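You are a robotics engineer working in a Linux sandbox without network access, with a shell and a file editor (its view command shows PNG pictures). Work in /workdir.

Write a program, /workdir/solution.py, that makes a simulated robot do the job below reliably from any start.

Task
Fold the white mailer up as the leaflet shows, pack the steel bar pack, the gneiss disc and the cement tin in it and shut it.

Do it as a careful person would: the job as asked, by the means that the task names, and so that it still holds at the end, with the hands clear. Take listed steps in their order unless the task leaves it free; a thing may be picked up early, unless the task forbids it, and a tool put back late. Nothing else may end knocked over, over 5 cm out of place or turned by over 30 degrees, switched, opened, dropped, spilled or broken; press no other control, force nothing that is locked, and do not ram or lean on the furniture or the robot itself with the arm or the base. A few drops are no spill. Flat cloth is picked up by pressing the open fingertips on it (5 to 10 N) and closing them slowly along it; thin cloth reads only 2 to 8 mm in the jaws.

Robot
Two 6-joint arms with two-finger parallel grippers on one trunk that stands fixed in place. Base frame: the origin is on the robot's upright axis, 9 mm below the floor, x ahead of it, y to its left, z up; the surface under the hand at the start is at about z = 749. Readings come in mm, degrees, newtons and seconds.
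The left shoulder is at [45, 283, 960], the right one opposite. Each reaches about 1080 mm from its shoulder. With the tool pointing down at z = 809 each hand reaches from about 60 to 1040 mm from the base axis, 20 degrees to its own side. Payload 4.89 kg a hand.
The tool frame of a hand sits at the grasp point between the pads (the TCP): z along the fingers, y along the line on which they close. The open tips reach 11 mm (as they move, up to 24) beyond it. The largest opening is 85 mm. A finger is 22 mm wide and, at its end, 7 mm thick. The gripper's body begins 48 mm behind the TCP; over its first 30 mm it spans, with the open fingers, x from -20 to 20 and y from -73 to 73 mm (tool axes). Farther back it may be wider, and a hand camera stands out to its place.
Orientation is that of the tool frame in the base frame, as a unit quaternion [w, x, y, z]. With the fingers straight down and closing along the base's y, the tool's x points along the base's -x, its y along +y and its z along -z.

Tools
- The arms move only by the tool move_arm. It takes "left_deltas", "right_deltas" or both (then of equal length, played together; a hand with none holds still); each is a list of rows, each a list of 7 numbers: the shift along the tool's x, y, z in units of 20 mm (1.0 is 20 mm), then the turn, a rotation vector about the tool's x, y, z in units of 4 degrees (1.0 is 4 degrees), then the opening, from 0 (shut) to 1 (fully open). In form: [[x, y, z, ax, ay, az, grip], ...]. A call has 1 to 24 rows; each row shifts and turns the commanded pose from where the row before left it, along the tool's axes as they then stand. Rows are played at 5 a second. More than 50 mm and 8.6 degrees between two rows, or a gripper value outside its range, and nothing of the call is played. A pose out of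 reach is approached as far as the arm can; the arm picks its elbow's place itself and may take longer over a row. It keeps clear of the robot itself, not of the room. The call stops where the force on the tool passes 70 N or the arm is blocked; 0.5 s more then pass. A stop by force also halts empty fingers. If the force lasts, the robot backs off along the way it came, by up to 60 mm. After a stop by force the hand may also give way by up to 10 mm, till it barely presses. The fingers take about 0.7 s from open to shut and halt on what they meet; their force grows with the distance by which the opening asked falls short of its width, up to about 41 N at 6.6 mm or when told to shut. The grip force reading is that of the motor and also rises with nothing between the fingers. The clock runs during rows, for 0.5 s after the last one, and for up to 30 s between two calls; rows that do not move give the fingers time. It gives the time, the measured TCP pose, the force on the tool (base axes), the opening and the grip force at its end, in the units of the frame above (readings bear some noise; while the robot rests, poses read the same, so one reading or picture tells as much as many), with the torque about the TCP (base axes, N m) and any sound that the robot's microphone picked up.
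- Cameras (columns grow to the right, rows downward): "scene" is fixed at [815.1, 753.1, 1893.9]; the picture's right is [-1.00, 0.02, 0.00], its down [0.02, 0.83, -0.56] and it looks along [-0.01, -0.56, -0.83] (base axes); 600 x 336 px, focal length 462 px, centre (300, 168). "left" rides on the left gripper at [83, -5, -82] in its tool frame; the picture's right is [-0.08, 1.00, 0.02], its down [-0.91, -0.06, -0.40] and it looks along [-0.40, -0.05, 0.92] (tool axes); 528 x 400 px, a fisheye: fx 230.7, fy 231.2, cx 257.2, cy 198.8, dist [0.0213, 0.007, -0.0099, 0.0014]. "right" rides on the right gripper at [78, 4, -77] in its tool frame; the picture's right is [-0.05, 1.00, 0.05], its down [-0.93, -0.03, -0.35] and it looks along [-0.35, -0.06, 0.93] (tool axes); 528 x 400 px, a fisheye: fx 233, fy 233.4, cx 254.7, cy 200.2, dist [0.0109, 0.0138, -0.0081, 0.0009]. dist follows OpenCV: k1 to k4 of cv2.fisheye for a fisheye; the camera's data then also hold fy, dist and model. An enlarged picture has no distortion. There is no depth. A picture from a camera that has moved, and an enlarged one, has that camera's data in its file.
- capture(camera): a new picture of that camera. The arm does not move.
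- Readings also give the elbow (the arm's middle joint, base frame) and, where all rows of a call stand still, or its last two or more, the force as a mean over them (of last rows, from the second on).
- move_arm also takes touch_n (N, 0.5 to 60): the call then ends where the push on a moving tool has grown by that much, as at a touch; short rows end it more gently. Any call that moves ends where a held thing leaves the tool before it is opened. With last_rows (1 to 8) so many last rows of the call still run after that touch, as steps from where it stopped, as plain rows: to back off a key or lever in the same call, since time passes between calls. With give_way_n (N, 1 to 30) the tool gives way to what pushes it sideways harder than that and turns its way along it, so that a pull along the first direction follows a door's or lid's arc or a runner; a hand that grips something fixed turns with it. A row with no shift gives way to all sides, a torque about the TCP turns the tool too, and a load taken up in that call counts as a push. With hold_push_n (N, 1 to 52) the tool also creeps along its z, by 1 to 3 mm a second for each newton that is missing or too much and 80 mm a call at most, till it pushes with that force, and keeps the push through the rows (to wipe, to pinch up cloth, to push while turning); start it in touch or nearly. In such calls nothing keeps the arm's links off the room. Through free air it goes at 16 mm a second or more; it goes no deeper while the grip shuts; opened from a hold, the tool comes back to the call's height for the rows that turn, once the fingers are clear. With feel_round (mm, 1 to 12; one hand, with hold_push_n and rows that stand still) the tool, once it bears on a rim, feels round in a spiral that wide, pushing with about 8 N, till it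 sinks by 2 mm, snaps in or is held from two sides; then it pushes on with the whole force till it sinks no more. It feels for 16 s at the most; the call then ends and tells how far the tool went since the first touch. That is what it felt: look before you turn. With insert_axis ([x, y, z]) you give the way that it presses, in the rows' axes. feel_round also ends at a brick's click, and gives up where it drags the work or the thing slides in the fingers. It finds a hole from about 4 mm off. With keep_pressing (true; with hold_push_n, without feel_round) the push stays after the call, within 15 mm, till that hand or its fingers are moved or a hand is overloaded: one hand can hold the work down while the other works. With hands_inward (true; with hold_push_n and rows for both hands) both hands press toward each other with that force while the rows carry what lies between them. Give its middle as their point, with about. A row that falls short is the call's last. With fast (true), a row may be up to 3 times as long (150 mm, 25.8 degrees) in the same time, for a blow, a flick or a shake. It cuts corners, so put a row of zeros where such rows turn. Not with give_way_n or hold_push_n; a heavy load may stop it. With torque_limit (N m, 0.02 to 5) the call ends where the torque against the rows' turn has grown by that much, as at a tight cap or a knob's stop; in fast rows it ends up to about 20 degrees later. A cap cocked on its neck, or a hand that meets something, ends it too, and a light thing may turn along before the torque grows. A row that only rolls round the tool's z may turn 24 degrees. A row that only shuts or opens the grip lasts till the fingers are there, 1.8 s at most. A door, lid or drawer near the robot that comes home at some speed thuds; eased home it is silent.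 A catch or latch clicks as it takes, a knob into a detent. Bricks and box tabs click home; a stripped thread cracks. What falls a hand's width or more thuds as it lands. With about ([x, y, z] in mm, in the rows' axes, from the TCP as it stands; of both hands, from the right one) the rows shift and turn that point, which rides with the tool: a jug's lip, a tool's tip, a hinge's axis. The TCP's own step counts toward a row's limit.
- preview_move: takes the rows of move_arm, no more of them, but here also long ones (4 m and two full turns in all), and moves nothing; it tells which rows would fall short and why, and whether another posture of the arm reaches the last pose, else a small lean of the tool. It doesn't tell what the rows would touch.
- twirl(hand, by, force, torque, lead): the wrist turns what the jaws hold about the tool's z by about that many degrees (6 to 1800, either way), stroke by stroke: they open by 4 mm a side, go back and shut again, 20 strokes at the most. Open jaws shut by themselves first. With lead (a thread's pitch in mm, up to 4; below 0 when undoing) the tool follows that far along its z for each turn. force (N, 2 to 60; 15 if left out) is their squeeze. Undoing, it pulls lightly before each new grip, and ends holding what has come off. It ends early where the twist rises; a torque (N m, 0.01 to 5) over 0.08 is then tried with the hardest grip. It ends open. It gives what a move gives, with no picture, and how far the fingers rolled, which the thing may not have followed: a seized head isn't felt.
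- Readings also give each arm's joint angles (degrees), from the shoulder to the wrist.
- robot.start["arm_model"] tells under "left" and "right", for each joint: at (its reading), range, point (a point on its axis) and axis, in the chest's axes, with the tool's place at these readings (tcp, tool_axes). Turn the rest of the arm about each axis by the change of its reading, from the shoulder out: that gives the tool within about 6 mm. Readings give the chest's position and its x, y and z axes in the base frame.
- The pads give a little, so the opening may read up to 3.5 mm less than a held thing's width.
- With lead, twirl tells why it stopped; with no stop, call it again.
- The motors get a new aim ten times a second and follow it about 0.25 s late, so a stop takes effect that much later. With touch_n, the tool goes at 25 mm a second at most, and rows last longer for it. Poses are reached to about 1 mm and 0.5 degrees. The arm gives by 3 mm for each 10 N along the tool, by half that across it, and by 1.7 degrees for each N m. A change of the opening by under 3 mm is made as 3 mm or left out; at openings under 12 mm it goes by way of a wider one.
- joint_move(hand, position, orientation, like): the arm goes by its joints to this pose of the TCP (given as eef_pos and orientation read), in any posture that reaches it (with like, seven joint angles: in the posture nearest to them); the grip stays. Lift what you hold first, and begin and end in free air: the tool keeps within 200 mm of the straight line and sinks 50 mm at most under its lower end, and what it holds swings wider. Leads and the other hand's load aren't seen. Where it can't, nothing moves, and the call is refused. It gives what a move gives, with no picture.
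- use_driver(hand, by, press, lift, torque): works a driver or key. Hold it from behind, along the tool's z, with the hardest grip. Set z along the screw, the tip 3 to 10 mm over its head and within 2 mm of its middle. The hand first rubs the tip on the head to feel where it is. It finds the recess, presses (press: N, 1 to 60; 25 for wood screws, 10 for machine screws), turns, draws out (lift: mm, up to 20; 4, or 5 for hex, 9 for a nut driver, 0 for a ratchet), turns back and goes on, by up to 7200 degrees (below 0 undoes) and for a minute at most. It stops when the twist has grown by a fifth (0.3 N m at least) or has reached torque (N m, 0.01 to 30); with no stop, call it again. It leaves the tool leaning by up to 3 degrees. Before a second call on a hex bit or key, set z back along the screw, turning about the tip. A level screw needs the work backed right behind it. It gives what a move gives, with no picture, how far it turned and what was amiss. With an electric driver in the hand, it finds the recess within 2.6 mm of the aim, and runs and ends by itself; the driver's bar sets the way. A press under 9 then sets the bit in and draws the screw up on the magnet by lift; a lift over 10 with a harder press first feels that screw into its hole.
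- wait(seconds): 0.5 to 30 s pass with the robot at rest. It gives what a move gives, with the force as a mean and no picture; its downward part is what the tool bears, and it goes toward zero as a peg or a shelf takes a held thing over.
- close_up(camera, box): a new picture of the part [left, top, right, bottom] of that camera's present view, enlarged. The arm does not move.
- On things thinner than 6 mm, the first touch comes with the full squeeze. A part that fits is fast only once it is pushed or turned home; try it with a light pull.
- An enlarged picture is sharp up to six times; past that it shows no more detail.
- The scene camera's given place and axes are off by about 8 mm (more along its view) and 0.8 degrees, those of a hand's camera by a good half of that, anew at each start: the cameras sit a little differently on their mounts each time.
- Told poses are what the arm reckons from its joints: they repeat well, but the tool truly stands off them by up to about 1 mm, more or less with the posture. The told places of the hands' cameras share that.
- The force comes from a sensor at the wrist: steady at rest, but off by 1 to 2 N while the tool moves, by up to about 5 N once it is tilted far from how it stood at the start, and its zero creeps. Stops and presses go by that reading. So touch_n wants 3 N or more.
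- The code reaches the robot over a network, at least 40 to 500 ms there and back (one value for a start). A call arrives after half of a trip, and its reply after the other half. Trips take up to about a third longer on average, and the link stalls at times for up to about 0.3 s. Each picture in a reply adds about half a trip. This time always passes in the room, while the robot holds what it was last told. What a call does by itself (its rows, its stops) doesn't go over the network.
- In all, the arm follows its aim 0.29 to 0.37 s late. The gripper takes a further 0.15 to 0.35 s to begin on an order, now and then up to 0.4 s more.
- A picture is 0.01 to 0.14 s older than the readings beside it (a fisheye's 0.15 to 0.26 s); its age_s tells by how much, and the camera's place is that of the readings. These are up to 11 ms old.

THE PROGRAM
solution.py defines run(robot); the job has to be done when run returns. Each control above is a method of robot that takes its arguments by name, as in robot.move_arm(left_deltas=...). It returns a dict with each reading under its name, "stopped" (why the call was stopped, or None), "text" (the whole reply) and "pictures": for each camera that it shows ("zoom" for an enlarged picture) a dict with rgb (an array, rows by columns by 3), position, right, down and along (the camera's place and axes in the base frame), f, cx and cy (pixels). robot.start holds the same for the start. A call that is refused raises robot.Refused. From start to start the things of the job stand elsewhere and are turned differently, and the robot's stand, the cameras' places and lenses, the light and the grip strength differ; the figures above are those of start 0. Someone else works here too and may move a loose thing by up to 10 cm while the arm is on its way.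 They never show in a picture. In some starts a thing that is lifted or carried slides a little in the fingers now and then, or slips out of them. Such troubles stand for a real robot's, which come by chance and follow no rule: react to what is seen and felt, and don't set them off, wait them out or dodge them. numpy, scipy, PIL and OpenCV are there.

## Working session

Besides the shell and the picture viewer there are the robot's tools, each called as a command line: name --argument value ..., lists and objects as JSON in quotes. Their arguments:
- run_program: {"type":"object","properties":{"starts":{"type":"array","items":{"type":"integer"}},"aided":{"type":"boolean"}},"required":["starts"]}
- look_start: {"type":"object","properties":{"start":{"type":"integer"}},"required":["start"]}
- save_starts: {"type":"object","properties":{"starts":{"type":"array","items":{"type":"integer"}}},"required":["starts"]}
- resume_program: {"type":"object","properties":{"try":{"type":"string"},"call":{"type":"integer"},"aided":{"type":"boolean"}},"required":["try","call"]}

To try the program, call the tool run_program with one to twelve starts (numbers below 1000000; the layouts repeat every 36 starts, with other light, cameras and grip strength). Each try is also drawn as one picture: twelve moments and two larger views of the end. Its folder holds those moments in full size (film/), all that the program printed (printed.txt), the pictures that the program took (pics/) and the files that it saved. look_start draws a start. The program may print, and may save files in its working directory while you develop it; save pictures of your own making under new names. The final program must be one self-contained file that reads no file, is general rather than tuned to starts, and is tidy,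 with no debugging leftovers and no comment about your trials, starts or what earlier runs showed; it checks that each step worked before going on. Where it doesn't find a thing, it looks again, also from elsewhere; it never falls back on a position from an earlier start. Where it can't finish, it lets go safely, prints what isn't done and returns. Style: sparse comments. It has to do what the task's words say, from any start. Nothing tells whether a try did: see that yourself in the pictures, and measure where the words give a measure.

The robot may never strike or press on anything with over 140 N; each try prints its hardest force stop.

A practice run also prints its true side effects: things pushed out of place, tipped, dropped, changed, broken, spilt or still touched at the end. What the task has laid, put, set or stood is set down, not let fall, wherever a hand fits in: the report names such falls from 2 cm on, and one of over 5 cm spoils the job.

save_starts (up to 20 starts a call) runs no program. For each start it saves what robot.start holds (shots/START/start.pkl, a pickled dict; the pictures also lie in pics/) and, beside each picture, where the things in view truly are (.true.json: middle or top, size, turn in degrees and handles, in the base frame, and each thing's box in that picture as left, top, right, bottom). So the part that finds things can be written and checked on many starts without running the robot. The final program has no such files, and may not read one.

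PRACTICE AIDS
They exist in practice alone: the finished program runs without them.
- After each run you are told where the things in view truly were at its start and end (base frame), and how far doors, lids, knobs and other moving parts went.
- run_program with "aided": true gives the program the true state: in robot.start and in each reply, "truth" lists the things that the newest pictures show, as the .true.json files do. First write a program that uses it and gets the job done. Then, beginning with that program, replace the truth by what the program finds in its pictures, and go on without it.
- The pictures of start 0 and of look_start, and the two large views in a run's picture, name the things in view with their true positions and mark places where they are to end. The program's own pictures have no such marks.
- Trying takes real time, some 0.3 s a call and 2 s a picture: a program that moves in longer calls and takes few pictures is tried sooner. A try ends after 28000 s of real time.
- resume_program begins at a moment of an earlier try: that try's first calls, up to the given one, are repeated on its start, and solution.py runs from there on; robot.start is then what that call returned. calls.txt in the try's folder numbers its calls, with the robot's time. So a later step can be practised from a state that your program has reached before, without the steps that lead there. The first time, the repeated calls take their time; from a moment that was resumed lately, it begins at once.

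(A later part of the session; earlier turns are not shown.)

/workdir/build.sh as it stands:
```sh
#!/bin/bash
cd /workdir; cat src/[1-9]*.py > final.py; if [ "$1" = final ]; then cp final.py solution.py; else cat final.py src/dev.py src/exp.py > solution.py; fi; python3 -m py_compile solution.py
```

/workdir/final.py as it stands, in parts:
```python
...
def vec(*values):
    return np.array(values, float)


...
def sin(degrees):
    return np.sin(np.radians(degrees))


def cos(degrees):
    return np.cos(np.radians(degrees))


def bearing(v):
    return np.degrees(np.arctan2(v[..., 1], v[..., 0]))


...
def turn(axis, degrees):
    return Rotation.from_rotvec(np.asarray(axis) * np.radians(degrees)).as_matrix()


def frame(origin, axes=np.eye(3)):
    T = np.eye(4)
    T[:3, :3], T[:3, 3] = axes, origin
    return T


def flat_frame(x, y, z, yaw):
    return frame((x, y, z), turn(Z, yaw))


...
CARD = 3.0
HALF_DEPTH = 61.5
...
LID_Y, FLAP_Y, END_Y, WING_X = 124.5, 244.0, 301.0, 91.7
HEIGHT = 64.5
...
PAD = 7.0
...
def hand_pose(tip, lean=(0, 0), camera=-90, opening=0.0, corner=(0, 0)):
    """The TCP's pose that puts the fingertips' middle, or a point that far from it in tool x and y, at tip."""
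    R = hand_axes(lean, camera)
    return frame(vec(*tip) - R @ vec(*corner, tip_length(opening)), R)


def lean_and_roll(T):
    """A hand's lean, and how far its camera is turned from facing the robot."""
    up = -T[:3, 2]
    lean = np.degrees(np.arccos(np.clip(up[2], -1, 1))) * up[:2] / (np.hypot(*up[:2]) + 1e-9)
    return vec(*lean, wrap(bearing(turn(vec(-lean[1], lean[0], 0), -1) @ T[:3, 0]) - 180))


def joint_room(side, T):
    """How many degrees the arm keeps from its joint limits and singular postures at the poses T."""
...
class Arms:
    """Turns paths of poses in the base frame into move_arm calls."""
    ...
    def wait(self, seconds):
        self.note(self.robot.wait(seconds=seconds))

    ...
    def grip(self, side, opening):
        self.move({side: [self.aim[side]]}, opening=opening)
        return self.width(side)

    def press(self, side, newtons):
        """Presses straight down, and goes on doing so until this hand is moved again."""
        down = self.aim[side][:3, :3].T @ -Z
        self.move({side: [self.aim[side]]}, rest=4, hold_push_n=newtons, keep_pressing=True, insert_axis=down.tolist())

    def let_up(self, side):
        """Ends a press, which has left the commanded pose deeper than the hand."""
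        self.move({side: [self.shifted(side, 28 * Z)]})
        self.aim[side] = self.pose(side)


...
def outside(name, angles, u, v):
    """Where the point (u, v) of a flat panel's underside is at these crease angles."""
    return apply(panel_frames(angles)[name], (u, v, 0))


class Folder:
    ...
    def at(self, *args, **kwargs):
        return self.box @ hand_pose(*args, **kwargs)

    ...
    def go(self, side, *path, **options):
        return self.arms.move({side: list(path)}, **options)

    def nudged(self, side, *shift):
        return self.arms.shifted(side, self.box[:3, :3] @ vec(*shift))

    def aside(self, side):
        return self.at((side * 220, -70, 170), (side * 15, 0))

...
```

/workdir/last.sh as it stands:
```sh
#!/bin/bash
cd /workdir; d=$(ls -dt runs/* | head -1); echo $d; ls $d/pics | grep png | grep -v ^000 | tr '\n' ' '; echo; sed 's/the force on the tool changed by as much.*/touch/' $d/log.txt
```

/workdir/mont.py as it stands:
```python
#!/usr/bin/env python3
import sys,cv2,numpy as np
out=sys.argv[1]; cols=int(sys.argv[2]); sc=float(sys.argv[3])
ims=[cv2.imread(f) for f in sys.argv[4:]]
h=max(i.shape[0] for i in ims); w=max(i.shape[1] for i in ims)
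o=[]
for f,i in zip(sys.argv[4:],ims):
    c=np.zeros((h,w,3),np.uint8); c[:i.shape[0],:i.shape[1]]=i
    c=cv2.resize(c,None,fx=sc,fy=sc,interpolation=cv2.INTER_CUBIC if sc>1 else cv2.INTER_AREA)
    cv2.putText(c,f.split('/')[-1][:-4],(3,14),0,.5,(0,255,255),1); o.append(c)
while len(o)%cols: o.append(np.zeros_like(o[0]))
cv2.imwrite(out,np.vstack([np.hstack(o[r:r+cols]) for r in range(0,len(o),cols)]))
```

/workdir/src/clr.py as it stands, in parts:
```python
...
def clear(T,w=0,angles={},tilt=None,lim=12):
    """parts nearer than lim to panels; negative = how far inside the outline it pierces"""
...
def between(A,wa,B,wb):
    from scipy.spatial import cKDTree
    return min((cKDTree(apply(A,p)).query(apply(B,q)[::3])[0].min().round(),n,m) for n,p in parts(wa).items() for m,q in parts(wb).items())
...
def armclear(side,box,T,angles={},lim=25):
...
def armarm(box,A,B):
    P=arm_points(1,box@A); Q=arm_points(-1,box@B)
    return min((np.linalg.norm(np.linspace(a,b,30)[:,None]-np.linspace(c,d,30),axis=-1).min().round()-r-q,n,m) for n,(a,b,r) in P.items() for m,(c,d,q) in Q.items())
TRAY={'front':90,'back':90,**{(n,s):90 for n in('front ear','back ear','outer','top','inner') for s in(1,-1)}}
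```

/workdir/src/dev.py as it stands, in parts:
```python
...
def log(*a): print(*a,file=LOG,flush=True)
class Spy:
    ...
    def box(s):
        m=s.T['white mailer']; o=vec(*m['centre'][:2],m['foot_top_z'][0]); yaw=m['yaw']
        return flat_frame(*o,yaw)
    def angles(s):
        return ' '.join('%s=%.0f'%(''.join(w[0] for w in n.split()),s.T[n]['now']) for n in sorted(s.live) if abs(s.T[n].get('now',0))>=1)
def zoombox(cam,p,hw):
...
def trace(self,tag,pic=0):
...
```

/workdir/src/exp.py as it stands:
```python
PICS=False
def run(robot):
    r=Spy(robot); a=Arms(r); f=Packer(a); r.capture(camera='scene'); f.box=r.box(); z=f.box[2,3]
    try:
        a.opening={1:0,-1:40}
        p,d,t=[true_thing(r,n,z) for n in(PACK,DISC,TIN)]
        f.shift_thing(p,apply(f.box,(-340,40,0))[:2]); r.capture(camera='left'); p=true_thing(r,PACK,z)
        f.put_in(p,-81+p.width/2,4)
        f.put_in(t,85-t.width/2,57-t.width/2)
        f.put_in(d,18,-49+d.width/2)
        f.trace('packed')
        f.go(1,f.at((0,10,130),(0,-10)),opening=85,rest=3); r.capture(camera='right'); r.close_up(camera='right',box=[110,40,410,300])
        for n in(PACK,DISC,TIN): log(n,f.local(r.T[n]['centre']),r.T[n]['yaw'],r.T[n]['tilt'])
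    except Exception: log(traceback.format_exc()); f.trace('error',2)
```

```bash
cd /workdir
sed -i 's/(w1+20\*ac,e,40)/(w1+45*ac,e,42)/' src/clr.py
cat > src/70_lid.py <<'EOF'


# ---------------------------------------------------------------- the lid

def outward(side):
    """The camera's bearing that keeps it on the hand's own side."""
    return 90 - 90 * side


class Closer(Packer):
    def pinch_flap(self, side):
        def pinch(z):
            return self.at((side * 40, HALF_DEPTH, 214), (side * 25, 0), outward(side)) @ frame(-z * Z)
        self.go(side, self.at((side * 200, -20, 260), (side * 25, 0), outward(side) - side * 30), pinch(60), pinch(0), opening=45)
        self.go(side, pinch(0), opening=16, rest=2)
        self.arms.grip(side, 0)
        self.trace("flap held")

    def leave_flap(self, side):
        self.arms.grip(side, 40)
        self.go(side, self.arms.aim[side] @ frame(-60 * Z), self.at((side * 200, 50, 260), (side * 20, 0), outward(side)))

    def wing_pose(self, side, angle, r=42):
        gap = np.interp(angle, (120, 170), (14, 9))
        tip = (side * (WING_X + r * cos(angle) + gap * sin(angle)), HALF_DEPTH - r * sin(angle) + gap * cos(angle), 140)
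        lean = (side * np.interp(angle, (0, 90, 170), (20, 28, 20)), np.interp(angle, (40, 100, 160), (0, -10, -35)))
        return self.at(tip, lean, outward(side))

    def fold_wing(self, side):
        def sweep(*args):
            return self.wing_pose(side, *args)
        self.go(side, frame(60 * Z) @ sweep(10, 110), sweep(-15, 95), sweep(-20), opening=0)
        self.go(side, *map(sweep, np.linspace(-10, 174, 12)), speed=90)
        self.trace("wing")
        self.arms.wait(6)
        self.go(side, sweep(140), sweep(100), sweep(70, 55), sweep(50, 110))
        self.trace("wing done", 1)

    def flap_pose(self, side, angle):
        crease, R = vec(0, HALF_DEPTH, HEIGHT + FLAP_Y - LID_Y), turn(X, angle)
        return self.box @ frame(crease - R @ crease, R) @ hand_pose((side * 40, HALF_DEPTH, 214), (side * 25, 0), outward(side))

    def fold_flap(self, side):
        self.go(side, *[self.flap_pose(side, a) for a in np.linspace(10, 88, 8)])
        self.trace("flap")
        self.arms.wait(4)
        self.go(side, *[self.flap_pose(side, a) for a in (75, 62, 50)])
        self.arms.grip(side, 40)
        self.go(side, self.arms.aim[side] @ frame(-55 * Z), self.at((side * 200, -20, 260), (side * 20, 0), outward(side)))
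        self.trace("flap done", 1)

    def rim_pose(self, side, z):
        return self.at((side * 105, 0, 66 + z), (side * 20, 0), outward(side), corner=(-4, 0))

    def hold_rim(self, side):
        self.go(side, self.box @ frame(side * 60 * X) @ np.linalg.inv(self.box) @ self.rim_pose(side, 40), self.rim_pose(side, 12), self.rim_pose(side, 3), opening=0)
        self.arms.press(side, 20)
        self.trace("rim held")

    def lid_pose(self, side, angle, gap=0):
        point = outside("lid", {"back": 90, "lid": angle}, side * 15, LID_Y + 100) + gap * vec(0, cos(angle), sin(angle))
        return self.at(point, (side * 10, np.interp(angle, (0, 40), (12, 0))), outward(side), corner=(0, side * np.interp(angle, (20, 60), (12, PAD))))

    def tuck_pose(self, side, lid, flap, r=38, wide=70, gap=0):
        angles = {"back": 90, "lid": lid, "flap": flap}
        behind = np.sqrt(wide ** 2 - (r * sin(flap)) ** 2) - r * cos(flap) - CARD
        front = outside("flap", angles, side * 15, FLAP_Y + r)
        rear = outside("lid", angles, side * 15, FLAP_Y - behind) + gap * Z
        lean = -bearing((rear - front)[1:])
        return self.at(front, (0, lean), outward(side), wide, (0, side * wide / 2))

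    def shut_lid(self, side):
        arms = self.arms
        self.go(side, self.at((side * 190, 100, 215), (side * 10, 5), outward(side)), frame(25 * Z) @ self.lid_pose(side, 0, 25), self.lid_pose(side, 0, 10), opening=0)
        self.trace("behind")
        self.go(side, *[self.lid_pose(side, a) for a in (10, 25)], speed=80)
        self.trace("lid 25", 1)
        self.go(side, *[self.lid_pose(side, a) for a in (35, 45, 55)], touch_n=8)
        self.trace("lid 55")
        self.go(side, *[self.lid_pose(side, a) for a in (65, 75, 84)], speed=80)
        self.trace("lid 84")
        arms.wait(4)
        self.go(side, *[self.lid_pose(side, a) for a in (70, 55, 40)], frame(35 * Z) @ self.lid_pose(side, 40))
        self.trace("sprung", 1)
        arms.grip(side, 70)
        self.go(side, frame(35 * Z) @ self.tuck_pose(side, 48, 50), self.tuck_pose(side, 48, 50), speed=100)
        self.trace("straddle")
        for lid, flap in ((50, 70), (52, 90), (55, 108), (62, 108), (70, 104)):
            self.go(side, self.tuck_pose(side, lid, flap), speed=40)
            self.trace("tuck %d %d" % (lid, flap), lid > 60)
EOF
cat > /tmp/t.py <<'EOF'
import sys; sys.path.insert(0,'/workdir/src')
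from clr import *
np.set_printoptions(precision=0,suppress=True)
f=Closer(None)
for box in(flat_frame(587,-29,749,-130),flat_frame(520,60,735,-98)):
  f.box=box; I=np.linalg.inv(box); print('BOX')
  def show(tag,s,T,w=0,other=None,**ang):
    A={**TRAY,('wing',1):ang.pop('wr',0),('wing',-1):ang.pop('wl',0),**ang}
    print(tag,s,'room %.0f'%joint_room(s,T),lean_and_roll(T),clear(I@T,w,A,lim=6) if box[0,3]>580 else '',armclear(s,box,I@T,A),*(('oth',between(I@T,w,I@other,0)[0],armarm(box,*([I@T,I@other][::s]))[0]) if other is not None else ()))
  for s in(1,-1):
    for a in(-20,45,90,135,174): show('wing%d'%a,s,f.wing_pose(s,a),0,f.flap_pose(-s,0),**{'wr' if s>0 else 'wl':max(a,0)})
    for a in(0,45,88): show('flap%d'%a,s,f.flap_pose(s,a),3,flap=a,wr=98,wl=98)
    for a in(0,40,84): show('lid%d'%a,s,f.lid_pose(s,a),0,f.rim_pose(-s,0),lid=a,flap=50,wr=98,wl=98); show(' rim',-s,f.rim_pose(-s,0),lid=a,flap=50,wr=90,wl=90)
    for l,p in((48,50),(55,108),(70,104)): show('tuck%d'%l,s,f.tuck_pose(s,l,p),70,f.rim_pose(-s,0),lid=l,flap=p,wr=98,wl=98)
EOF
./build.sh; python3 /tmp/t.py | sed 's/pad.1.[a-z+1-]* -\?[0-9],\? \?//g'
```

```text
BOX
wing-20 1 room 39 [-13. -15.  50.]   oth 146.0 223.0
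wing45 1 room 31 [-16. -18.  50.] bak+1/wing+1 0,  oth 159.0 238.0
wing90 1 room 29 [-24. -16.  50.]  oth 144.0 231.0
wing135 1 room 35 [-34.  -2.  50.] bak-1/wing+1 2  oth 109.0 201.0
wing174 1 room 40 [-40.   7.  50.] bak-1/lid 4, bak-1/wing+1 1  oth 84.0 179.0
flap0 1 room 50 [-16. -19.  50.] link+1/flap 3, 8, link-1/flap 3 
flap45 1 room 39 [-50.   6.  60.] link+1/flap 3, 8, link-1/flap 3 
flap88 1 room 24 [-85.  23.  74.] link+1/flap 3, link-1/flap 3 
lid0 1 room 64 [  3. -15.  50.] bak+1/lid 0, bak+1/flap 4  oth 113.0 176.0
 rim -1 room 57 [  13.   15. -130.] 
lid40 1 room 58 [-6. -8. 50.] bak+1/lid 0  oth 93.0 141.0
 rim -1 room 57 [  13.   15. -130.] 
lid84 1 room 53 [-6. -8. 50.] 7, bak+1/lid 4, 4  oth 73.0 133.0
 rim -1 room 57 [  13.   15. -130.] 
tuck48 1 room 66 [ 13. -11.  50.]  oth 63.0 111.0
tuck55 1 room 64 [ 1. -1. 50.]  oth 54.0 104.0
tuck70 1 room 60 [-11.   9.  50.]  oth 58.0 83.0
wing-20 -1 room 40 [  13.   15. -130.]   oth 146.0 213.0
wing45 -1 room 51 [  15.   19. -130.] bak-1/wing-1 0  oth 159.0 238.0
wing90 -1 room 52 [  12.   27. -130.]  oth 144.0 231.0
wing135 -1 room 48 [  -4.   34. -130.] bak+1/wing-1 2,  oth 109.0 201.0
wing174 -1 room 48 [ -14.   38. -130.] bak+1/lid 4, bak+1/wing-1 1  oth 84.0 179.0
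flap0 -1 room 45 [  16.   19. -130.] 8, link+1/flap 3, link-1/flap 3 
flap45 -1 room 38 [ -14.   48. -140.] 8, link+1/flap 3, link-1/flap 3 
flap88 -1 room 23 [ -37.   80. -154.] link+1/flap 3, 2, link-1/flap 3 
lid0 -1 room 31 [  16.   -0. -130.] bak-1/lid 0, bak-1/flap 4  oth 113.0 176.0
 rim 1 room 32 [-13. -15.  50.] 
lid40 -1 room 66 [   6.    8. -130.] bak-1/lid 0  oth 93.0 146.0
 rim 1 room 32 [-13. -15.  50.] 
lid84 -1 room 68 [   6.    8. -130.] 4, 7, bak-1/lid 4  oth 73.0 133.0
 rim 1 room 32 [-13. -15.  50.] 
tuck48 -1 room 59 [  13.  -11. -130.]  oth 63.0 111.0
tuck55 -1 room 72 [   1.   -1. -130.]  oth 54.0 104.0
tuck70 -1 room 56 [ -11.    9. -130.] 9  oth 58.0 110.0
BOX
wing-20 1 room 53 [ -3. -20.  82.]   oth 146.0 223.0
wing45 1 room 43 [ -4. -24.  82.]   oth 159.0 238.0
wing90 1 room 36 [-12. -27.  82.]   oth 144.0 231.0
wing135 1 room 35 [-28. -20.  82.]   oth 109.0 201.0
wing174 1 room 39 [-37. -15.  82.]   oth 84.0 179.0
flap0 1 room 58 [ -3. -25.  82.]  
flap45 1 room 37 [-45. -22.  92.]  
flap88 1 room 14 [-84. -26. 106.]  
lid0 1 room 65 [ 10. -12.  82.]   oth 113.0 176.0
 rim -1 room 40 [  3.  20. -98.]  
lid40 1 room 62 [ -1. -10.  82.]   oth 93.0 146.0
 rim -1 room 40 [  3.  20. -98.]  
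lid84 1 room 54 [ -1. -10.  82.]   oth 73.0 133.0
 rim -1 room 40 [  3.  20. -98.]  
tuck48 1 room 70 [16. -2. 82.]   oth 63.0 111.0
tuck55 1 room 65 [ 2. -0. 82.]   oth 54.0 104.0
tuck70 1 room 55 [-14.   2.  82.]   oth 58.0 110.0
wing-20 -1 room 58 [  3.  20. -98.]   oth 146.0 223.0
wing45 -1 room 48 [  3.  24. -98.]   oth 159.0 238.0
wing90 -1 room 38 [ -4.  29. -98.]   oth 144.0 231.0
wing135 -1 room 29 [-21.  27. -98.]   oth 109.0 201.0
wing174 -1 room 29 [-32.  25. -98.]   oth 84.0 179.0
flap0 -1 room 55 [  3.  25. -98.]  
flap45 -1 room 25 [ -38.   33. -108.]  
flap88 -1 room -1 [ -74.   48. -122.]  
lid0 -1 room 68 [ 13.   8. -98.]   oth 113.0 176.0
 rim 1 room 39 [ -3. -20.  82.]  
lid40 -1 room 52 [  1.  10. -98.]   oth 93.0 146.0
 rim 1 room 39 [ -3. -20.  82.]  
lid84 -1 room 43 [  1.  10. -98.]   oth 73.0 133.0
 rim 1 room 39 [ -3. -20.  82.]  
tuck48 -1 room 61 [ 16.  -2. -98.]   oth 63.0 111.0
tuck55 -1 room 51 [  2.  -0. -98.]   oth 54.0 104.0
tuck70 -1 room 38 [-14.   2. -98.]   oth 58.0 110.0
```

```bash
cd /workdir && sed -n 189,193p runs/026_start0/calls.txt; python3 - <<'EOF'
import re
s=open('/workdir/src/dev.py').read()
s=s.replace("""for n in sorted(s.live) if abs(s.T[n].get('now',0))>=1)""","""for n in sorted(s.live) if abs(s.T[n].get('now',0))>=1 and (not ONLY or any(o in n for o in ONLY)))""")
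s+="ONLY=()\n"
open('/workdir/src/dev.py','w').write(s)
EOF
cat > src/exp.py <<'EOF'
PICS=True; ONLY=('lid','flap')
def run(robot):
    r=Spy(robot); a=Arms(r); f=Closer(a); r.capture(camera='right'); f.box=r.box(); z=f.box[2,3]
    try:
        a.opening={1:60,-1:0}
        f.pinch_flap(-1); f.fold_wing(1); f.leave_flap(-1)
        f.pinch_flap(1); f.fold_wing(-1); f.go(-1,f.at((-330,100,170),(-15,0),180)); f.fold_flap(1)
        f.hold_rim(-1); f.shut_lid(1)
    except Exception: log(traceback.format_exc()); f.trace('error',2)
EOF
sed -i "s/^        if WATCH: r.close_up.*/        if WATCH: r.capture(camera=WATCH)/" src/dev.py; sed -i "s/^PICS=True; ONLY/WATCH='right'; PICS=True; ONLY/" src/exp.py; ./build.sh
```

```text
189 349.2 s move_arm
190 350.6 s move_arm
191 353.0 s move_arm
192 355.8 s move_arm
193 355.9 s capture
```

resume_program --try "026_start0" --call 191 --aided true

```text
start 0: the program ran to its end; ended at 449 s after 53 calls; force stops 0; side effects: sp box flap is still touched; sp box left roll is still touched; picture: runs/027_start0/film.png
truly, at the start (base frame, mm): white mailer middle [732.0, 113.0, 751.0], turned -128.0 degrees; steel bar pack middle [1037.0, 122.0, 758.0], turned 152.0 degrees; white mailer inside top [735.0, 111.0, 752.0], turned -128.0 degrees; gneiss disc middle [630.0, -230.0, 759.0], turned 66.0 degrees; cement tin middle [521.0, -98.0, 758.0], turned 52.0 degrees; white mailer front wall middle [659.0, 170.0, 751.0], turned to 0.0 degrees (shut 90.0, open 0.0); white mailer right front ear middle [582.0, 69.0, 751.0], turned to -0.0 degrees (shut 90.0, open 0.0); white mailer right inner wall middle [607.0, -48.0, 751.0], turned to 0.0 degrees (shut 90.0, open 0.0); white mailer right wall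 top middle [628.0, -21.0, 751.0], turned to 0.0 degrees (shut 90.0, open 0.0); white mailer left front ear middle [737.0, 270.0, 751.0], turned to -0.0 degrees (shut 90.0, open 0.0); white mailer right outer wall middle [649.0, 7.0, 751.0], turned to 0.0 degrees (shut 90.0, open 0.0); white mailer right back ear middle [727.0, -43.0, 751.0], turned to 0.0 degrees (shut 90.0, open 0.0); white mailer left outer wall middle [815.0, 220.0, 751.0], turned to 0.0 degrees (shut 90.0, open 0.0); white mailer right lid wing middle [808.0, -91.0, 751.0], turned to 0.0 degrees (shut 90.0, open 0.0); white mailer left wall top middle [836.0, 248.0, 751.0], turned to 0.0 degrees (shut 90.0, open 0.0); white mailer back wall middle [806.0, 56.0, 751.0], turned to -0.0 degrees (shut 90.0, open 0.0)
truly, at the end (base frame, mm): white mailer middle [616.0, -30.0, 751.0], turned -130.0 degrees; white mailer inside top [619.0, -32.0, 752.0], turned -130.0 degrees; gneiss disc middle [641.0, -480.0, 759.0], turned 65.0 degrees; white mailer left wall top middle [681.0, 47.0, 814.0], turned to 86.8 degrees (shut 90.0, open 0.0); white mailer tuck flap middle [559.0, 19.0, 820.0], turned to 56.2 degrees (shut 90.0, open 0.0); white mailer left lid wing middle [671.0, 38.0, 804.0], turned to 101.3 degrees (shut 90.0, open 0.0); white mailer lid middle [619.0, -32.0, 827.0], turned to 78.4 degrees (shut 90.0, open 0.0); white mailer left outer wall middle [683.0, 49.0, 783.0], turned to 89.6 degrees (shut 90.0, open 0.0); white mailer front wall middle [569.0, 10.0, 782.0], turned to 89.8 degrees (shut 90.0, open 0.0); white mailer right lid wing middle [557.0, -95.0, 804.0], turned to 100.3 degrees (shut 90.0, open 0.0); white mailer right wall top middle [551.0, -106.0, 814.0], turned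 to 93.2 degrees (shut 90.0, open 0.0); white mailer right front ear middle [525.0, -84.0, 781.0], turned to 89.5 degrees (shut 90.0, open 0.0); white mailer right inner wall middle [553.0, -103.0, 782.0], turned to 86.2 degrees (shut 90.0, open 0.0); white mailer right outer wall middle [549.0, -109.0, 783.0], turned to 89.6 degrees (shut 90.0, open 0.0); white mailer back wall middle [663.0, -70.0, 782.0], turned to 89.3 degrees (shut 90.0, open 0.0)
truly, parts that move: white mailer front wall turns from 90 (shut) to 0 (open) degrees: 0 at the start, 0 to 89.8 on the way, 89.8 at the end; white mailer right front ear turns from 90 (shut) to 0 (open) degrees: -0 at the start, -0 to 89.5 on the way, 89.5 at the end; white mailer right inner wall turns from 90 (shut) to 0 (open) degrees: 0 at the start, 0 to 86.4 on the way, 86.2 at the end; white mailer right wall top turns from 90 (shut) to 0 (open) degrees: 0 at the start, 0 to 94.5 on the way, 93.2 at the end; white mailer left front ear turns from 90 (shut) to 0 (open) degrees: -0 at the start, -0 to 89.5 on the way, 89.5 at the end; white mailer right outer wall turns from 90 (shut) to 0 (open) degrees: 0 at the start, 0 to 90.3 on the way, 89.6 at the end; white mailer right back ear turns from 90 (shut) to 0 (open) degrees: 0 at the start, 0 to 89.6 on the way, 89.6 at the end; white mailer left outer wall turns from 90 (shut) to 0 (open) degrees: 0 at the start, 0 to 89.6 on the way, 89.6 at the end
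```

```bash
cd /workdir && ./last.sh | cut -c1-190
```

```text
runs/027_start0
237_right.png 246_scene.png 247_zoom.png 248_right.png 259_zoom.png 260_right.png 267_zoom.png 268_right.png 274_zoom.png 275_right.png 280_zoom.png 281_right.png 289_zoom.png 290_right.png 
  4 361.3 flap held  l[-41  61 214] e1 w3 F[0 0 1] r[231 -71 192] e0 w60 F[-1  0  0] box [0 0 0 0] rlw=1
  6 368.2 wing       l[-41  61 214] e1 w3 F[-2  0  0] r[ 52  48 141] e1 w0 F[ 0 -1  0] box [ 0 -1  0  0] l=-1 rlw=171
 11 376.9 wing done  l[-41  61 214] e1 w3 F[-1  0  2] r[174 -13 141] e1 w0 F[-1  0  1] box [ 1 -1  0  0] rlw=100
 16 387.4 flap held  l[-201   50  261] e1 w40 F[0 0 0] r[ 40  62 215] e1 w3 F[0 1 1] box [0 0 0 0] rlw=100
 18 392.2 wing       l[-51  48 141] e1 w0 F[-1 -3  0] r[ 41  62 215] e1 w3 F[1 1 0] box [ 0 -4  0  0] llw=172 l=-2 rlw=100 tf=2
 22 400.9 wing done  l[-174  -14  140] e1 w0 F[0 0 1] r[ 40  62 215] e1 w3 F[0 0 0] box [ 1 -2  0  0] llw=102 l=-1 rlw=100 tf=2
      !! room left -15
 24 407.2 flap       l[-330   99  170] e1 w0 F[0 0 0] r[ 41  32 185] e1 w3 F[2 0 2] box [ 0 26  0  0] llw=101 l=10 rlw=100 tf=76
 30 418.2 flap done  l[-330  100  170] e1 w0 F[0 0 0] r[201 -21 263] e2 w40 F[0 0 0] box [-1 21  0  0] llw=101 l=1 rlw=100 tf=41
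 32 422.7 rim held   l[-109    0   64] e0 w0 F[ 2 -5 20] r[201 -21 263] e2 w40 F[0 0 0] box [-1 21  0  0] llw=101 l=1 rlw=100 tf=41
 33 425.3 behind     l[-109    0   64] e0 w0 F[ 2 -4 20] r[ 16  85 163] e2 w0 F[0 1 0] box [-1 21  0  0] llw=101 l=3 rlw=100 tf=41
 36 427.0 lid 25     l[-109    0   64] e0 w0 F[ 1 -4 20] r[ 16  33 156] e2 w0 F[0 3 0] box [-1 21  0  0] llw=101 l=30 rlw=100 tf=41
 37 430.4 lid 55     l[-109    0   64] e0 w0 F[ 1 -4 20] r[ 15 -12 124] e1 w0 F[0 2 1] box [-1 21 -1  0] llw=101 l=58 rlw=100 tf=41
 38 432.0 lid 84     l[-109    0   64] e0 w0 F[ 1 -4 19] r[ 16 -31  77] e1 w0 F[0 1 2] box [-1 21 -1  0] llw=101 l=84 rlw=100 tf=41
 42 438.1 sprung     l[-109    0   64] e0 w0 F[ 1 -4 20] r[ 15   8 178] e1 w0 F[ 0 -1 -1] box [-1 21 -1  0] llw=101 l=51 rlw=100 tf=41
 44 442.0 straddle   l[-109    0   64] e0 w0 F[ 1 -4 20] r[ 16 -32 131] e1 w70 F[0 0 0] box [-1 21 -1  0] llw=101 l=54 rlw=100 tf=41
 45 443.3 tuck 50 70 l[-109    0   64] e0 w0 F[ 1 -3 20] r[ 16 -29 119] e1 w70 F[0 0 0] box [-1 21 -1  0] llw=101 l=56 rlw=100 tf=41
 46 444.5 tuck 52 90 l[-109    0   64] e0 w0 F[ 1 -3 20] r[ 15 -22 108] e1 w70 F[-1 -3  1] box [-1 21 -1  0] llw=101 l=59 rlw=100 tf=54
 47 445.7 tuck 55 108 l[-109    0   64] e0 w0 F[ 1 -3 19] r[ 15 -16  98] e2 w71 F[-1 -5  3] box [-1 21  0  0] llw=101 l=66 rlw=100 tf=58
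 50 446.9 tuck 62 108 l[-109    0   64] e0 w0 F[ 1 -2 19] r[ 16 -17  87] e1 w70 F[ 0 -3  2] box [-1 21  0  0] llw=101 l=72 rlw=100 tf=62
 53 448.5 tuck 70 104 l[-109    0   64] e0 w0 F[ 1 -3 19] r[ 16 -23  77] e1 w70 F[ 0 -2  1] box [-1 21  0  0] llw=101 l=78 rlw=100 tf=56
```

```bash
cd /workdir && cat > src/exp.py <<'EOF'
WATCH='left'; PICS=True; ONLY=('lid','flap')
def run(robot):
    r=Spy(robot); a=Arms(r); f=Closer(a); r.capture(camera='right'); f.box=r.box(); z=f.box[2,3]
    try:
        a.opening={1:0,-1:0}
        f.hold_rim(-1); f.fold_flap(1); f.shut_lid(1)
        a.grip(1,85); f.trace('open')
        T=lambda y,z: f.at((15,y,z),(0,0),0,85,(0,-42.5))
        f.go(1,f.nudged(1,0,0,50)); f.trace('off',1)
        a.grip(1,0)
        f.go(1,f.at((15,-42,115),(0,0),0),f.at((15,-45,72),(0,0),0),speed=50); f.trace('down')
        f.go(1,f.at((15,-45,55),(0,0),0),speed=10,touch_n=8); f.trace('home')
        a.wait(5)
        f.go(1,f.nudged(1,0,0,60)); f.trace('free')
        a.let_up(-1); f.go(-1,f.aside(-1)); a.wait(10); f.trace('end',1)
    except Exception: log(traceback.format_exc()); f.trace('error',2)
EOF
./build.sh
```

```text
(no output)
```

resume_program --try "027_start0" --call 213 --aided true

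```text
start 0: the program ran to its end; ended at 458 s after 41 calls; force stops 0; side effects: sp box lid is still touched; sp box left roll is still touched; picture: runs/028_start0/film.png
truly, at the start (base frame, mm): white mailer middle [732.0, 113.0, 751.0], turned -128.0 degrees; steel bar pack middle [1037.0, 122.0, 758.0], turned 152.0 degrees; white mailer inside top [735.0, 111.0, 752.0], turned -128.0 degrees; gneiss disc middle [630.0, -230.0, 759.0], turned 66.0 degrees; cement tin middle [521.0, -98.0, 758.0], turned 52.0 degrees; white mailer front wall middle [659.0, 170.0, 751.0], turned to 0.0 degrees (shut 90.0, open 0.0); white mailer right front ear middle [582.0, 69.0, 751.0], turned to -0.0 degrees (shut 90.0, open 0.0); white mailer right inner wall middle [607.0, -48.0, 751.0], turned to 0.0 degrees (shut 90.0, open 0.0); white mailer right wall top middle [628.0, -21.0, 751.0], turned to 0.0 degrees (shut 90.0, open 0.0); white mailer left front ear middle [737.0, 270.0, 751.0], turned to -0.0 degrees (shut 90.0, open 0.0); white mailer right outer wall middle [649.0, 7.0, 751.0], turned to 0.0 degrees (shut 90.0, open 0.0); white mailer right back ear middle [727.0, -43.0, 751.0], turned to 0.0 degrees (shut 90.0, open 0.0); white mailer left outer wall middle [815.0, 220.0, 751.0], turned to 0.0 degrees (shut 90.0, open 0.0); white mailer right lid wing middle [808.0, -91.0, 751.0], turned to 0.0 degrees (shut 90.0, open 0.0); white mailer left wall top middle [836.0, 248.0, 751.0], turned to 0.0 degrees (shut 90.0, open 0.0); white mailer back wall middle [806.0, 56.0, 751.0], turned to -0.0 degrees (shut 90.0, open 0.0)
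truly, at the end (base frame, mm): white mailer middle [595.0, -14.0, 751.0], turned -132.0 degrees; gneiss disc middle [641.0, -480.0, 759.0], turned 65.0 degrees; white mailer left wall top middle [661.0, 61.0, 814.0], turned to 86.9 degrees (shut 90.0, open 0.0); white mailer lid middle [595.0, -14.0, 811.0], turned to 91.0 degrees (shut 90.0, open 0.0); white mailer left outer wall middle [663.0, 63.0, 783.0], turned to 89.9 degrees (shut 90.0, open 0.0); white mailer left inner wall middle [659.0, 58.0, 783.0], turned to 92.4 degrees (shut 90.0, open 0.0); white mailer front wall middle [548.0, 28.0, 782.0], turned to 89.2 degrees (shut 90.0, open 0.0); white mailer tuck flap middle [551.0, 26.0, 781.0], turned to 88.6 degrees (shut 90.0, open 0.0); white mailer right lid wing middle [536.0, -79.0, 788.0], turned to 100.3 degrees (shut 90.0, open 0.0); white mailer right wall top middle [528.0, -88.0, 814.0], turned to 93.0 degrees (shut 90.0, open 0.0); white mailer right front ear middle [502.0, -65.0, 781.0], turned to 89.5 degrees (shut 90.0, open 0.0); white mailer right inner wall middle [530.0, -86.0, 782.0], turned to 86.3 degrees (shut 90.0, open 0.0); white mailer right outer wall middle [526.0, -91.0, 783.0], turned to 89.6 degrees (shut 90.0, open 0.0); white mailer back wall middle [640.0, -54.0, 782.0], turned to 91.2 degrees (shut 90.0, open 0.0)
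truly, parts that move: white mailer front wall turns from 90 (shut) to 0 (open) degrees: 0 at the start, 0 to 91.2 on the way, 89.2 at the end; white mailer right front ear turns from 90 (shut) to 0 (open) degrees: -0 at the start, -0 to 89.5 on the way, 89.5 at the end; white mailer right inner wall turns from 90 (shut) to 0 (open) degrees: 0 at the start, 0 to 86.3 on the way, 86.3 at the end; white mailer right wall top turns from 90 (shut) to 0 (open) degrees: 0 at the start, 0 to 93.2 on the way, 93 at the end; white mailer left front ear turns from 90 (shut) to 0 (open) degrees: -0 at the start, -0 to -0 on the way, -0 at the end; white mailer right outer wall turns from 90 (shut) to 0 (open) degrees: 0 at the start, 0 to 89.6 on the way, 89.6 at the end; white mailer right back ear turns from 90 (shut) to 0 (open) degrees: 0 at the start, 0 to 0 on the way, 0 at the end; white mailer left outer wall turns from 90 (shut) to 0 (open) degrees: 0 at the start, 0 to 90.3 on the way, 89.9 at the end
```

```bash
cd /workdir && ./last.sh | cut -c1-190
```

```text
runs/028_start0
262_right.png 263_right.png 271_scene.png 272_zoom.png 273_left.png 276_zoom.png 277_left.png 282_zoom.png 283_left.png 291_zoom.png 292_left.png 294_zoom.png 295_left.png 298_zoom.png 299_l
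  3 404.6 rim held   l[-108    0   63] e0 w0 F[ 1 -5 19] r[ 40  64 215] e0 w3 F[0 0 0] box [0 0 0 0] llw=102 rlw=100 tf=1
  4 408.2 flap       l[-108    1   63] e1 w0 F[ 1 -2 20] r[ 41  30 186] e2 w3 F[ 4 -1  4] box [0 1 1 0] llw=101 l=2 rlw=100 tf=86
 11 419.3 flap done  l[-109    1   63] e2 w0 F[-1 -2 20] r[200 -21 262] e1 w40 F[-1  0  0] box [-1  0 -1  0] llw=101 rlw=100 tf=48
 12 422.5 behind     l[-109    1   63] e2 w0 F[-1 -1 21] r[ 14  84 162] e1 w0 F[0 1 0] box [-1  0 -1  0] llw=101 rlw=100 tf=48
 15 424.1 lid 25     l[-109    1   63] e2 w0 F[-1 -1 21] r[ 15  32 155] e1 w0 F[0 3 0] box [-1  0 -1  0] llw=101 l=22 rlw=100 tf=48
 16 427.5 lid 55     l[-109    1   63] e2 w0 F[-1 -1 20] r[ 15 -13 123] e1 w0 F[0 2 2] box [-1  0 -1  0] llw=101 l=53 rlw=100 tf=48
 17 429.1 lid 84     l[-109    1   63] e2 w0 F[-1 -1 20] r[ 15 -32  77] e1 w0 F[0 0 2] box [-1  0 -1  0] llw=101 l=83 rlw=100 tf=48
 21 435.2 sprung     l[-109    1   63] e2 w0 F[-1 -2 21] r[ 16   7 177] e1 w0 F[0 0 0] box [-1  0 -1  0] llw=101 l=50 rlw=100 tf=48
 23 439.2 straddle   l[-109    1   63] e2 w0 F[-1 -1 20] r[ 16 -32 130] e1 w70 F[0 0 0] box [-1  0 -1  0] llw=101 l=50 rlw=100 tf=48
 24 440.5 tuck 50 70 l[-109    1   63] e2 w0 F[-1 -1 20] r[ 15 -30 119] e1 w70 F[-1 -2  1] box [-1  0 -1  0] llw=101 l=54 rlw=100 tf=59
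 25 441.7 tuck 52 90 l[-109    1   63] e2 w0 F[-1 -1 20] r[ 15 -25 108] e2 w71 F[ 0 -4  2] box [-1  0 -1  0] llw=101 l=57 rlw=100 tf=78
 26 442.9 tuck 55 108 l[-109    1   63] e2 w0 F[-1  0 20] r[ 16 -16  96] e2 w71 F[-1 -5  2] box [-1  0 -1  0] llw=101 l=61 rlw=100 tf=97
 29 444.1 tuck 62 108 l[-109    1   63] e2 w0 F[-1  0 20] r[ 16 -18  89] e3 w71 F[ 0 -3  6] box [-1  0 -1  0] llw=101 l=66 rlw=100 tf=98
 32 446.5 tuck 70 104 l[-109    1   63] e2 w0 F[-1  1 19] r[ 15 -25  85] e8 w74 F[ 3 -6 18] box [-1  0 -1  0] llw=101 l=63 rlw=100 tf=100
 33 449.1 open       l[-109    1   63] e2 w0 F[-1 -1 20] r[ 14 -26  90] e9 w85 F[ 1 -3  1] box [-1  0 -1  0] llw=101 l=64 rlw=100 tf=86
 36 450.3 off        l[-109    1   63] e2 w0 F[ 0 -1 21] r[ 16 -25 131] e2 w85 F[-1 -1  1] box [-1  0  0  0] llw=101 l=50 rlw=100 tf=72
 38 455.3 down       l[-109    1   63] e1 w0 F[ 0 -2 19] r[ 15 -46  82] e10 w30 F[ 4 -7 21] box [-1 -7 -3  0] llw=101 l=82 rlw=100 tf=105
      >> 39 stopped in row 7 (right hand): the held thing left the tool; the commanded pose is now the measured one
Traceback (most recent call last):
  File "solution.py", line 658, in run
    f.go(1,f.at((15,-45,55),(0,0),0),speed=10,touch_n=8); f.trace('home')
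    ~~~~^^^^^^^^^^^^^^^^^^^^^^^^^^^^^^^^^^^^^^^^^^^^^^^^
  File "solution.py", line 273, in go
    return self.arms.move({side: list(path)}, **options)
           ~~~~~~~~~~~~~~^^^^^^^^^^^^^^^^^^^^^^^^^^^^^^^
  File "solution.py", line 233, in move
    raise Failed("a move was stopped: " + stopped)
<run_path>.Failed: a move was stopped: stopped in row 7 (right hand): the held thing left the tool; the commanded pose is now the measured one

 41 457.7 error      l[-109    1   63] e2 w0 F[-1 -2 19] r[ 16 -47  62] e0 w0 F[0 0 2] box [ 0 -3 -2  0] llw=101 l=91 rlw=100 tf=89
```

```bash
cd /workdir/runs/028_start0/pics && ls *.png | tr '\n' ' ' && /workdir/mont.py /workdir/pics/m.png 3 0.8 283_left.png 292_left.png 295_left.png 299_left.png $(ls *left.png | tail -1) $(ls *zoom.png | tail -1)
```

```text
262_right.png 263_right.png 271_scene.png 272_zoom.png 273_left.png 276_zoom.png 277_left.png 282_zoom.png 283_left.png 291_zoom.png 292_left.png 294_zoom.png 295_left.png 298_zoom.png 299_left.png 303_zoom.png 304_left.png 
```

View /workdir/pics/m.png

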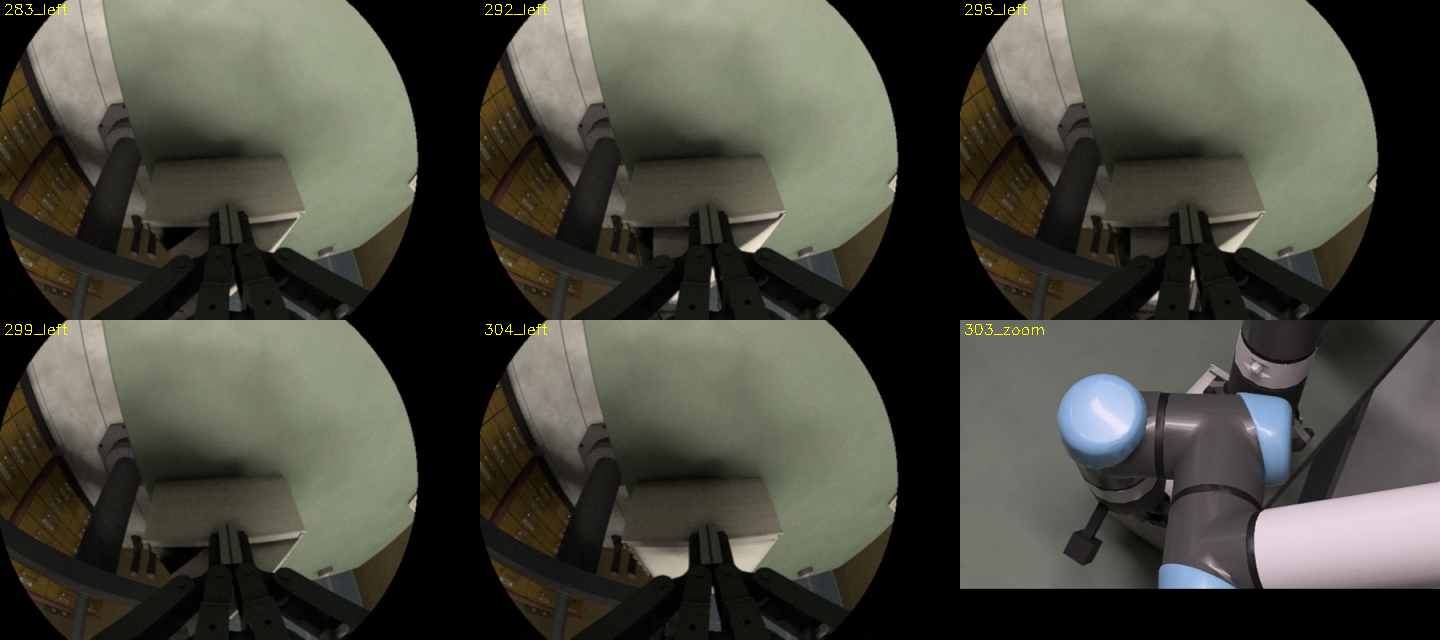

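```bash
cd /workdir && python3 - <<'EOF'
s=open('/workdir/src/70_lid.py').read()
i=s.index("    def tuck_pose"); j=s.index("    def shut_lid")
s=s[:i]+'''    def tuck_pose(self, side, lid, flap, r):
        """One open finger on the flap, r from its crease, and the other on the lid."""
        angles = {"back": 90, "lid": lid, "flap": flap}
        behind = np.sqrt(STRADDLE ** 2 - (r * sin(flap)) ** 2) - r * cos(flap) - CARD
        front = outside("flap", angles, side * 15, FLAP_Y + r)
        rear = outside("lid", angles, side * 15, FLAP_Y - behind)
        return self.at(front, (0, -bearing((rear - front)[1:])), outward(side), STRADDLE, (0, side * STRADDLE / 2))

'''+s[j:]
i=s.index("        arms.grip(side, 70)")
s=s[:i]+'''
    def tuck_flap(self, side):
        arms = self.arms

        def rear_finger(y, z):
            return self.at((side * 15, y, z), (0, 0), outward(side), STRADDLE, (0, -side * STRADDLE / 2))
        arms.grip(side, STRADDLE)
        start = self.tuck_pose(side, 47, 50, 49)
        self.go(side, frame(35 * Z) @ start, start, speed=100)
        self.trace("straddle")
        for state in ((51, 73, 45), (52, 95, 42), (53, 116, 41), (62, 116, 40), (68, 111, 39)):
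            self.go(side, self.tuck_pose(side, *state), speed=40)
            self.trace("tuck %d %d" % state[:2])
        self.go(side, rear_finger(0, 74), speed=40)
        self.trace("over")
        self.go(side, rear_finger(-35, 69), speed=40)
        self.trace("near")
        self.go(side, rear_finger(-40, 54), speed=10, touch_n=7)
        self.trace("home")
        arms.wait(5)
        self.go(side, self.nudged(side, 0, 0, 60))
        self.trace("free")
'''
s=s.replace("def outward(side)","STRADDLE = 70\n\n\ndef outward(side)")
open('/workdir/src/70_lid.py','w').write(s)
EOF
cat > src/exp.py <<'EOF'
WATCH=None; PICS=False; ONLY=('lid','flap','back wall','front wall')
def run(robot):
    r=Spy(robot); a=Arms(r); f=Closer(a); r.capture(camera='scene'); f.box=r.box(); z=f.box[2,3]
    try:
        a.opening={1:0,-1:0}
        f.tuck_flap(1)
        a.let_up(-1); f.go(-1,f.aside(-1)); f.trace('let'); a.wait(15); f.trace('end',1)
        f.go(1,f.at((0,-40,130),(0,-20)),opening=85,rest=3); r.close_up(camera='right',box=[110,40,410,300])
    except Exception: log(traceback.format_exc()); f.trace('error',2)
EOF
./build.sh
```

```text
(no output)
```

resume_program --try "028_start0" --call 234 --aided true

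```text
start 0: the program ran to its end; ended at 484 s after 18 calls; force stops 0; side effects: none; picture: runs/029_start0/film.png
truly, at the start (base frame, mm): white mailer middle [732.0, 113.0, 751.0], turned -128.0 degrees; steel bar pack middle [1037.0, 122.0, 758.0], turned 152.0 degrees; white mailer inside top [735.0, 111.0, 752.0], turned -128.0 degrees; gneiss disc middle [630.0, -230.0, 759.0], turned 66.0 degrees; cement tin middle [521.0, -98.0, 758.0], turned 52.0 degrees; white mailer front wall middle [659.0, 170.0, 751.0], turned to 0.0 degrees (shut 90.0, open 0.0); white mailer right front ear middle [582.0, 69.0, 751.0], turned to -0.0 degrees (shut 90.0, open 0.0); white mailer right inner wall middle [607.0, -48.0, 751.0], turned to 0.0 degrees (shut 90.0, open 0.0); white mailer right wall top middle [628.0, -21.0, 751.0], turned to 0.0 degrees (shut 90.0, open 0.0); white mailer left front ear middle [737.0, 270.0, 751.0], turned to -0.0 degrees (shut 90.0, open 0.0); white mailer right outer wall middle [649.0, 7.0, 751.0], turned to 0.0 degrees (shut 90.0, open 0.0); white mailer right back ear middle [727.0, -43.0, 751.0], turned to 0.0 degrees (shut 90.0, open 0.0); white mailer left outer wall middle [815.0, 220.0, 751.0], turned to 0.0 degrees (shut 90.0, open 0.0); white mailer right lid wing middle [808.0, -91.0, 751.0], turned to 0.0 degrees (shut 90.0, open 0.0); white mailer left wall top middle [836.0, 248.0, 751.0], turned to 0.0 degrees (shut 90.0, open 0.0); white mailer back wall middle [806.0, 56.0, 751.0], turned to -0.0 degrees (shut 90.0, open 0.0)
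truly, at the end (base frame, mm): white mailer middle [598.0, -15.0, 751.0], turned -131.0 degrees; gneiss disc middle [641.0, -480.0, 759.0], turned 65.0 degrees; white mailer lid middle [598.0, -15.0, 811.0], turned to 91.0 degrees (shut 90.0, open 0.0); white mailer front wall middle [551.0, 25.0, 782.0], turned to 89.2 degrees (shut 90.0, open 0.0); white mailer tuck flap middle [553.0, 23.0, 781.0], turned to 88.6 degrees (shut 90.0, open 0.0); white mailer right wall top middle [532.0, -91.0, 814.0], turned to 93.1 degrees (shut 90.0, open 0.0); white mailer left wall top middle [663.0, 61.0, 814.0], turned to 86.8 degrees (shut 90.0, open 0.0); white mailer right lid wing middle [541.0, -82.0, 788.0], turned to 100.3 degrees (shut 90.0, open 0.0); white mailer left lid wing middle [655.0, 51.0, 788.0], turned to 101.2 degrees (shut 90.0, open 0.0); white mailer right front ear middle [506.0, -69.0, 781.0], turned to 89.5 degrees (shut 90.0, open 0.0); white mailer left front ear middle [637.0, 83.0, 781.0], turned to 89.5 degrees (shut 90.0, open 0.0); white mailer left inner wall middle [661.0, 58.0, 783.0], turned to 92.5 degrees (shut 90.0, open 0.0); white mailer right inner wall middle [535.0, -88.0, 782.0], turned to 86.3 degrees (shut 90.0, open 0.0); white mailer back wall middle [644.0, -55.0, 782.0], turned to 91.2 degrees (shut 90.0, open 0.0); white mailer right outer wall middle [530.0, -94.0, 783.0], turned to 89.6 degrees (shut 90.0, open 0.0); white mailer left outer wall middle [665.0, 63.0, 783.0], turned to 89.6 degrees (shut 90.0, open 0.0)
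truly, parts that move: white mailer front wall turns from 90 (shut) to 0 (open) degrees: 0 at the start, 0 to 89.8 on the way, 89.2 at the end; white mailer right front ear turns from 90 (shut) to 0 (open) degrees: -0 at the start, -0 to 89.5 on the way, 89.5 at the end; white mailer right inner wall turns from 90 (shut) to 0 (open) degrees: 0 at the start, 0 to 86.3 on the way, 86.3 at the end; white mailer right wall top turns from 90 (shut) to 0 (open) degrees: 0 at the start, 0 to 93.2 on the way, 93.1 at the end; white mailer left front ear turns from 90 (shut) to 0 (open) degrees: -0 at the start, -0 to 89.5 on the way, 89.5 at the end; white mailer right outer wall turns from 90 (shut) to 0 (open) degrees: 0 at the start, 0 to 89.6 on the way, 89.6 at the end; white mailer right back ear turns from 90 (shut) to 0 (open) degrees: 0 at the start, 0 to 0 on the way, 0 at the end; white mailer left outer wall turns from 90 (shut) to 0 (open) degrees: 0 at the start, 0 to 90.2 on the way, 89.6 at the end
```

```bash
cd /workdir && ./last.sh | cut -c1-190
```

```text
runs/029_start0
286_left.png 287_scene.png 306_zoom.png 
  3 440.3 straddle   l[-108   -1   63] e0 w0 F[-1 -1 20] r[ 14 -39 136] e1 w70 F[ 0 -1  0] box [0 0 0 0] bw=91 fw=90 llw=101 l=50 rlw=100 tf=48
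  4 441.7 tuck 51 73 l[-108   -1   63] e0 w0 F[-1 -1 20] r[ 14 -33 117] e2 w70 F[ 0 -3  1] box [0 0 0 0] bw=90 fw=90 llw=101 l=54 rlw=100 tf=67
  5 443.1 tuck 52 95 l[-108   -1   63] e0 w0 F[-1 -1 20] r[ 14 -21 104] e1 w71 F[-1 -5  2] box [0 0 0 0] bw=88 fw=90 llw=101 l=55 rlw=100 tf=90
  6 444.5 tuck 53 116 l[-108   -1   63] e0 w0 F[ 0 -1 20] r[14 -8 96] e2 w71 F[ 0 -5  2] box [0 0 0 0] bw=88 fw=90 llw=101 l=55 rlw=100 tf=111
  7 445.7 tuck 62 116 l[-108   -1   63] e0 w0 F[ 0  0 20] r[ 14 -12  84] e1 w71 F[-1 -4  1] box [0 0 0 0] bw=88 fw=90 llw=101 l=64 rlw=100 tf=112
  8 447.0 tuck 68 111 l[-108   -1   63] e0 w0 F[-1 -1 20] r[ 14 -17  78] e1 w70 F[ 0 -3  2] box [0 0 0 0] bw=88 fw=90 llw=101 l=69 rlw=100 tf=108
  9 448.3 over       l[-108   -1   63] e0 w0 F[ 0 -1 20] r[ 14 -32  75] e3 w71 F[-2  3  2] box [0 0 0 0] bw=91 fw=90 llw=101 l=80 rlw=100 tf=98
 10 450.1 near       l[-108   -1   63] e0 w0 F[-1 -1 21] r[ 14 -68  69] e2 w70 F[1 2 2] box [0 0 0 0] bw=91 fw=89 llw=101 l=87 rlw=100 tf=93
 11 452.2 home       l[-108   -1   63] e0 w0 F[ 0 -1 21] r[ 14 -71  62] e0 w70 F[-1  1  2] box [0 0 0 0] bw=91 fw=89 llw=101 l=91 rlw=100 tf=89
 13 459.0 free       l[-108   -1   63] e0 w0 F[-1 -1 20] r[ 14 -70 121] e1 w70 F[-1 -1  0] box [0 0 0 0] bw=91 fw=89 llw=101 l=91 rlw=100 tf=89
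 15 463.3 let        l[-220  -70  170] e1 w0 F[0 0 0] r[ 14 -70 121] e2 w70 F[ 0 -1 -1] box [0 0 0 0] bw=91 fw=89 llw=101 l=91 rlw=100 tf=89
 16 478.9 end        l[-220  -70  170] e0 w0 F[0 0 0] r[ 14 -70 121] e2 w70 F[ 0 -1 -1] box [0 0 0 0] bw=91 fw=89 llw=101 l=91 rlw=100 tf=89
```

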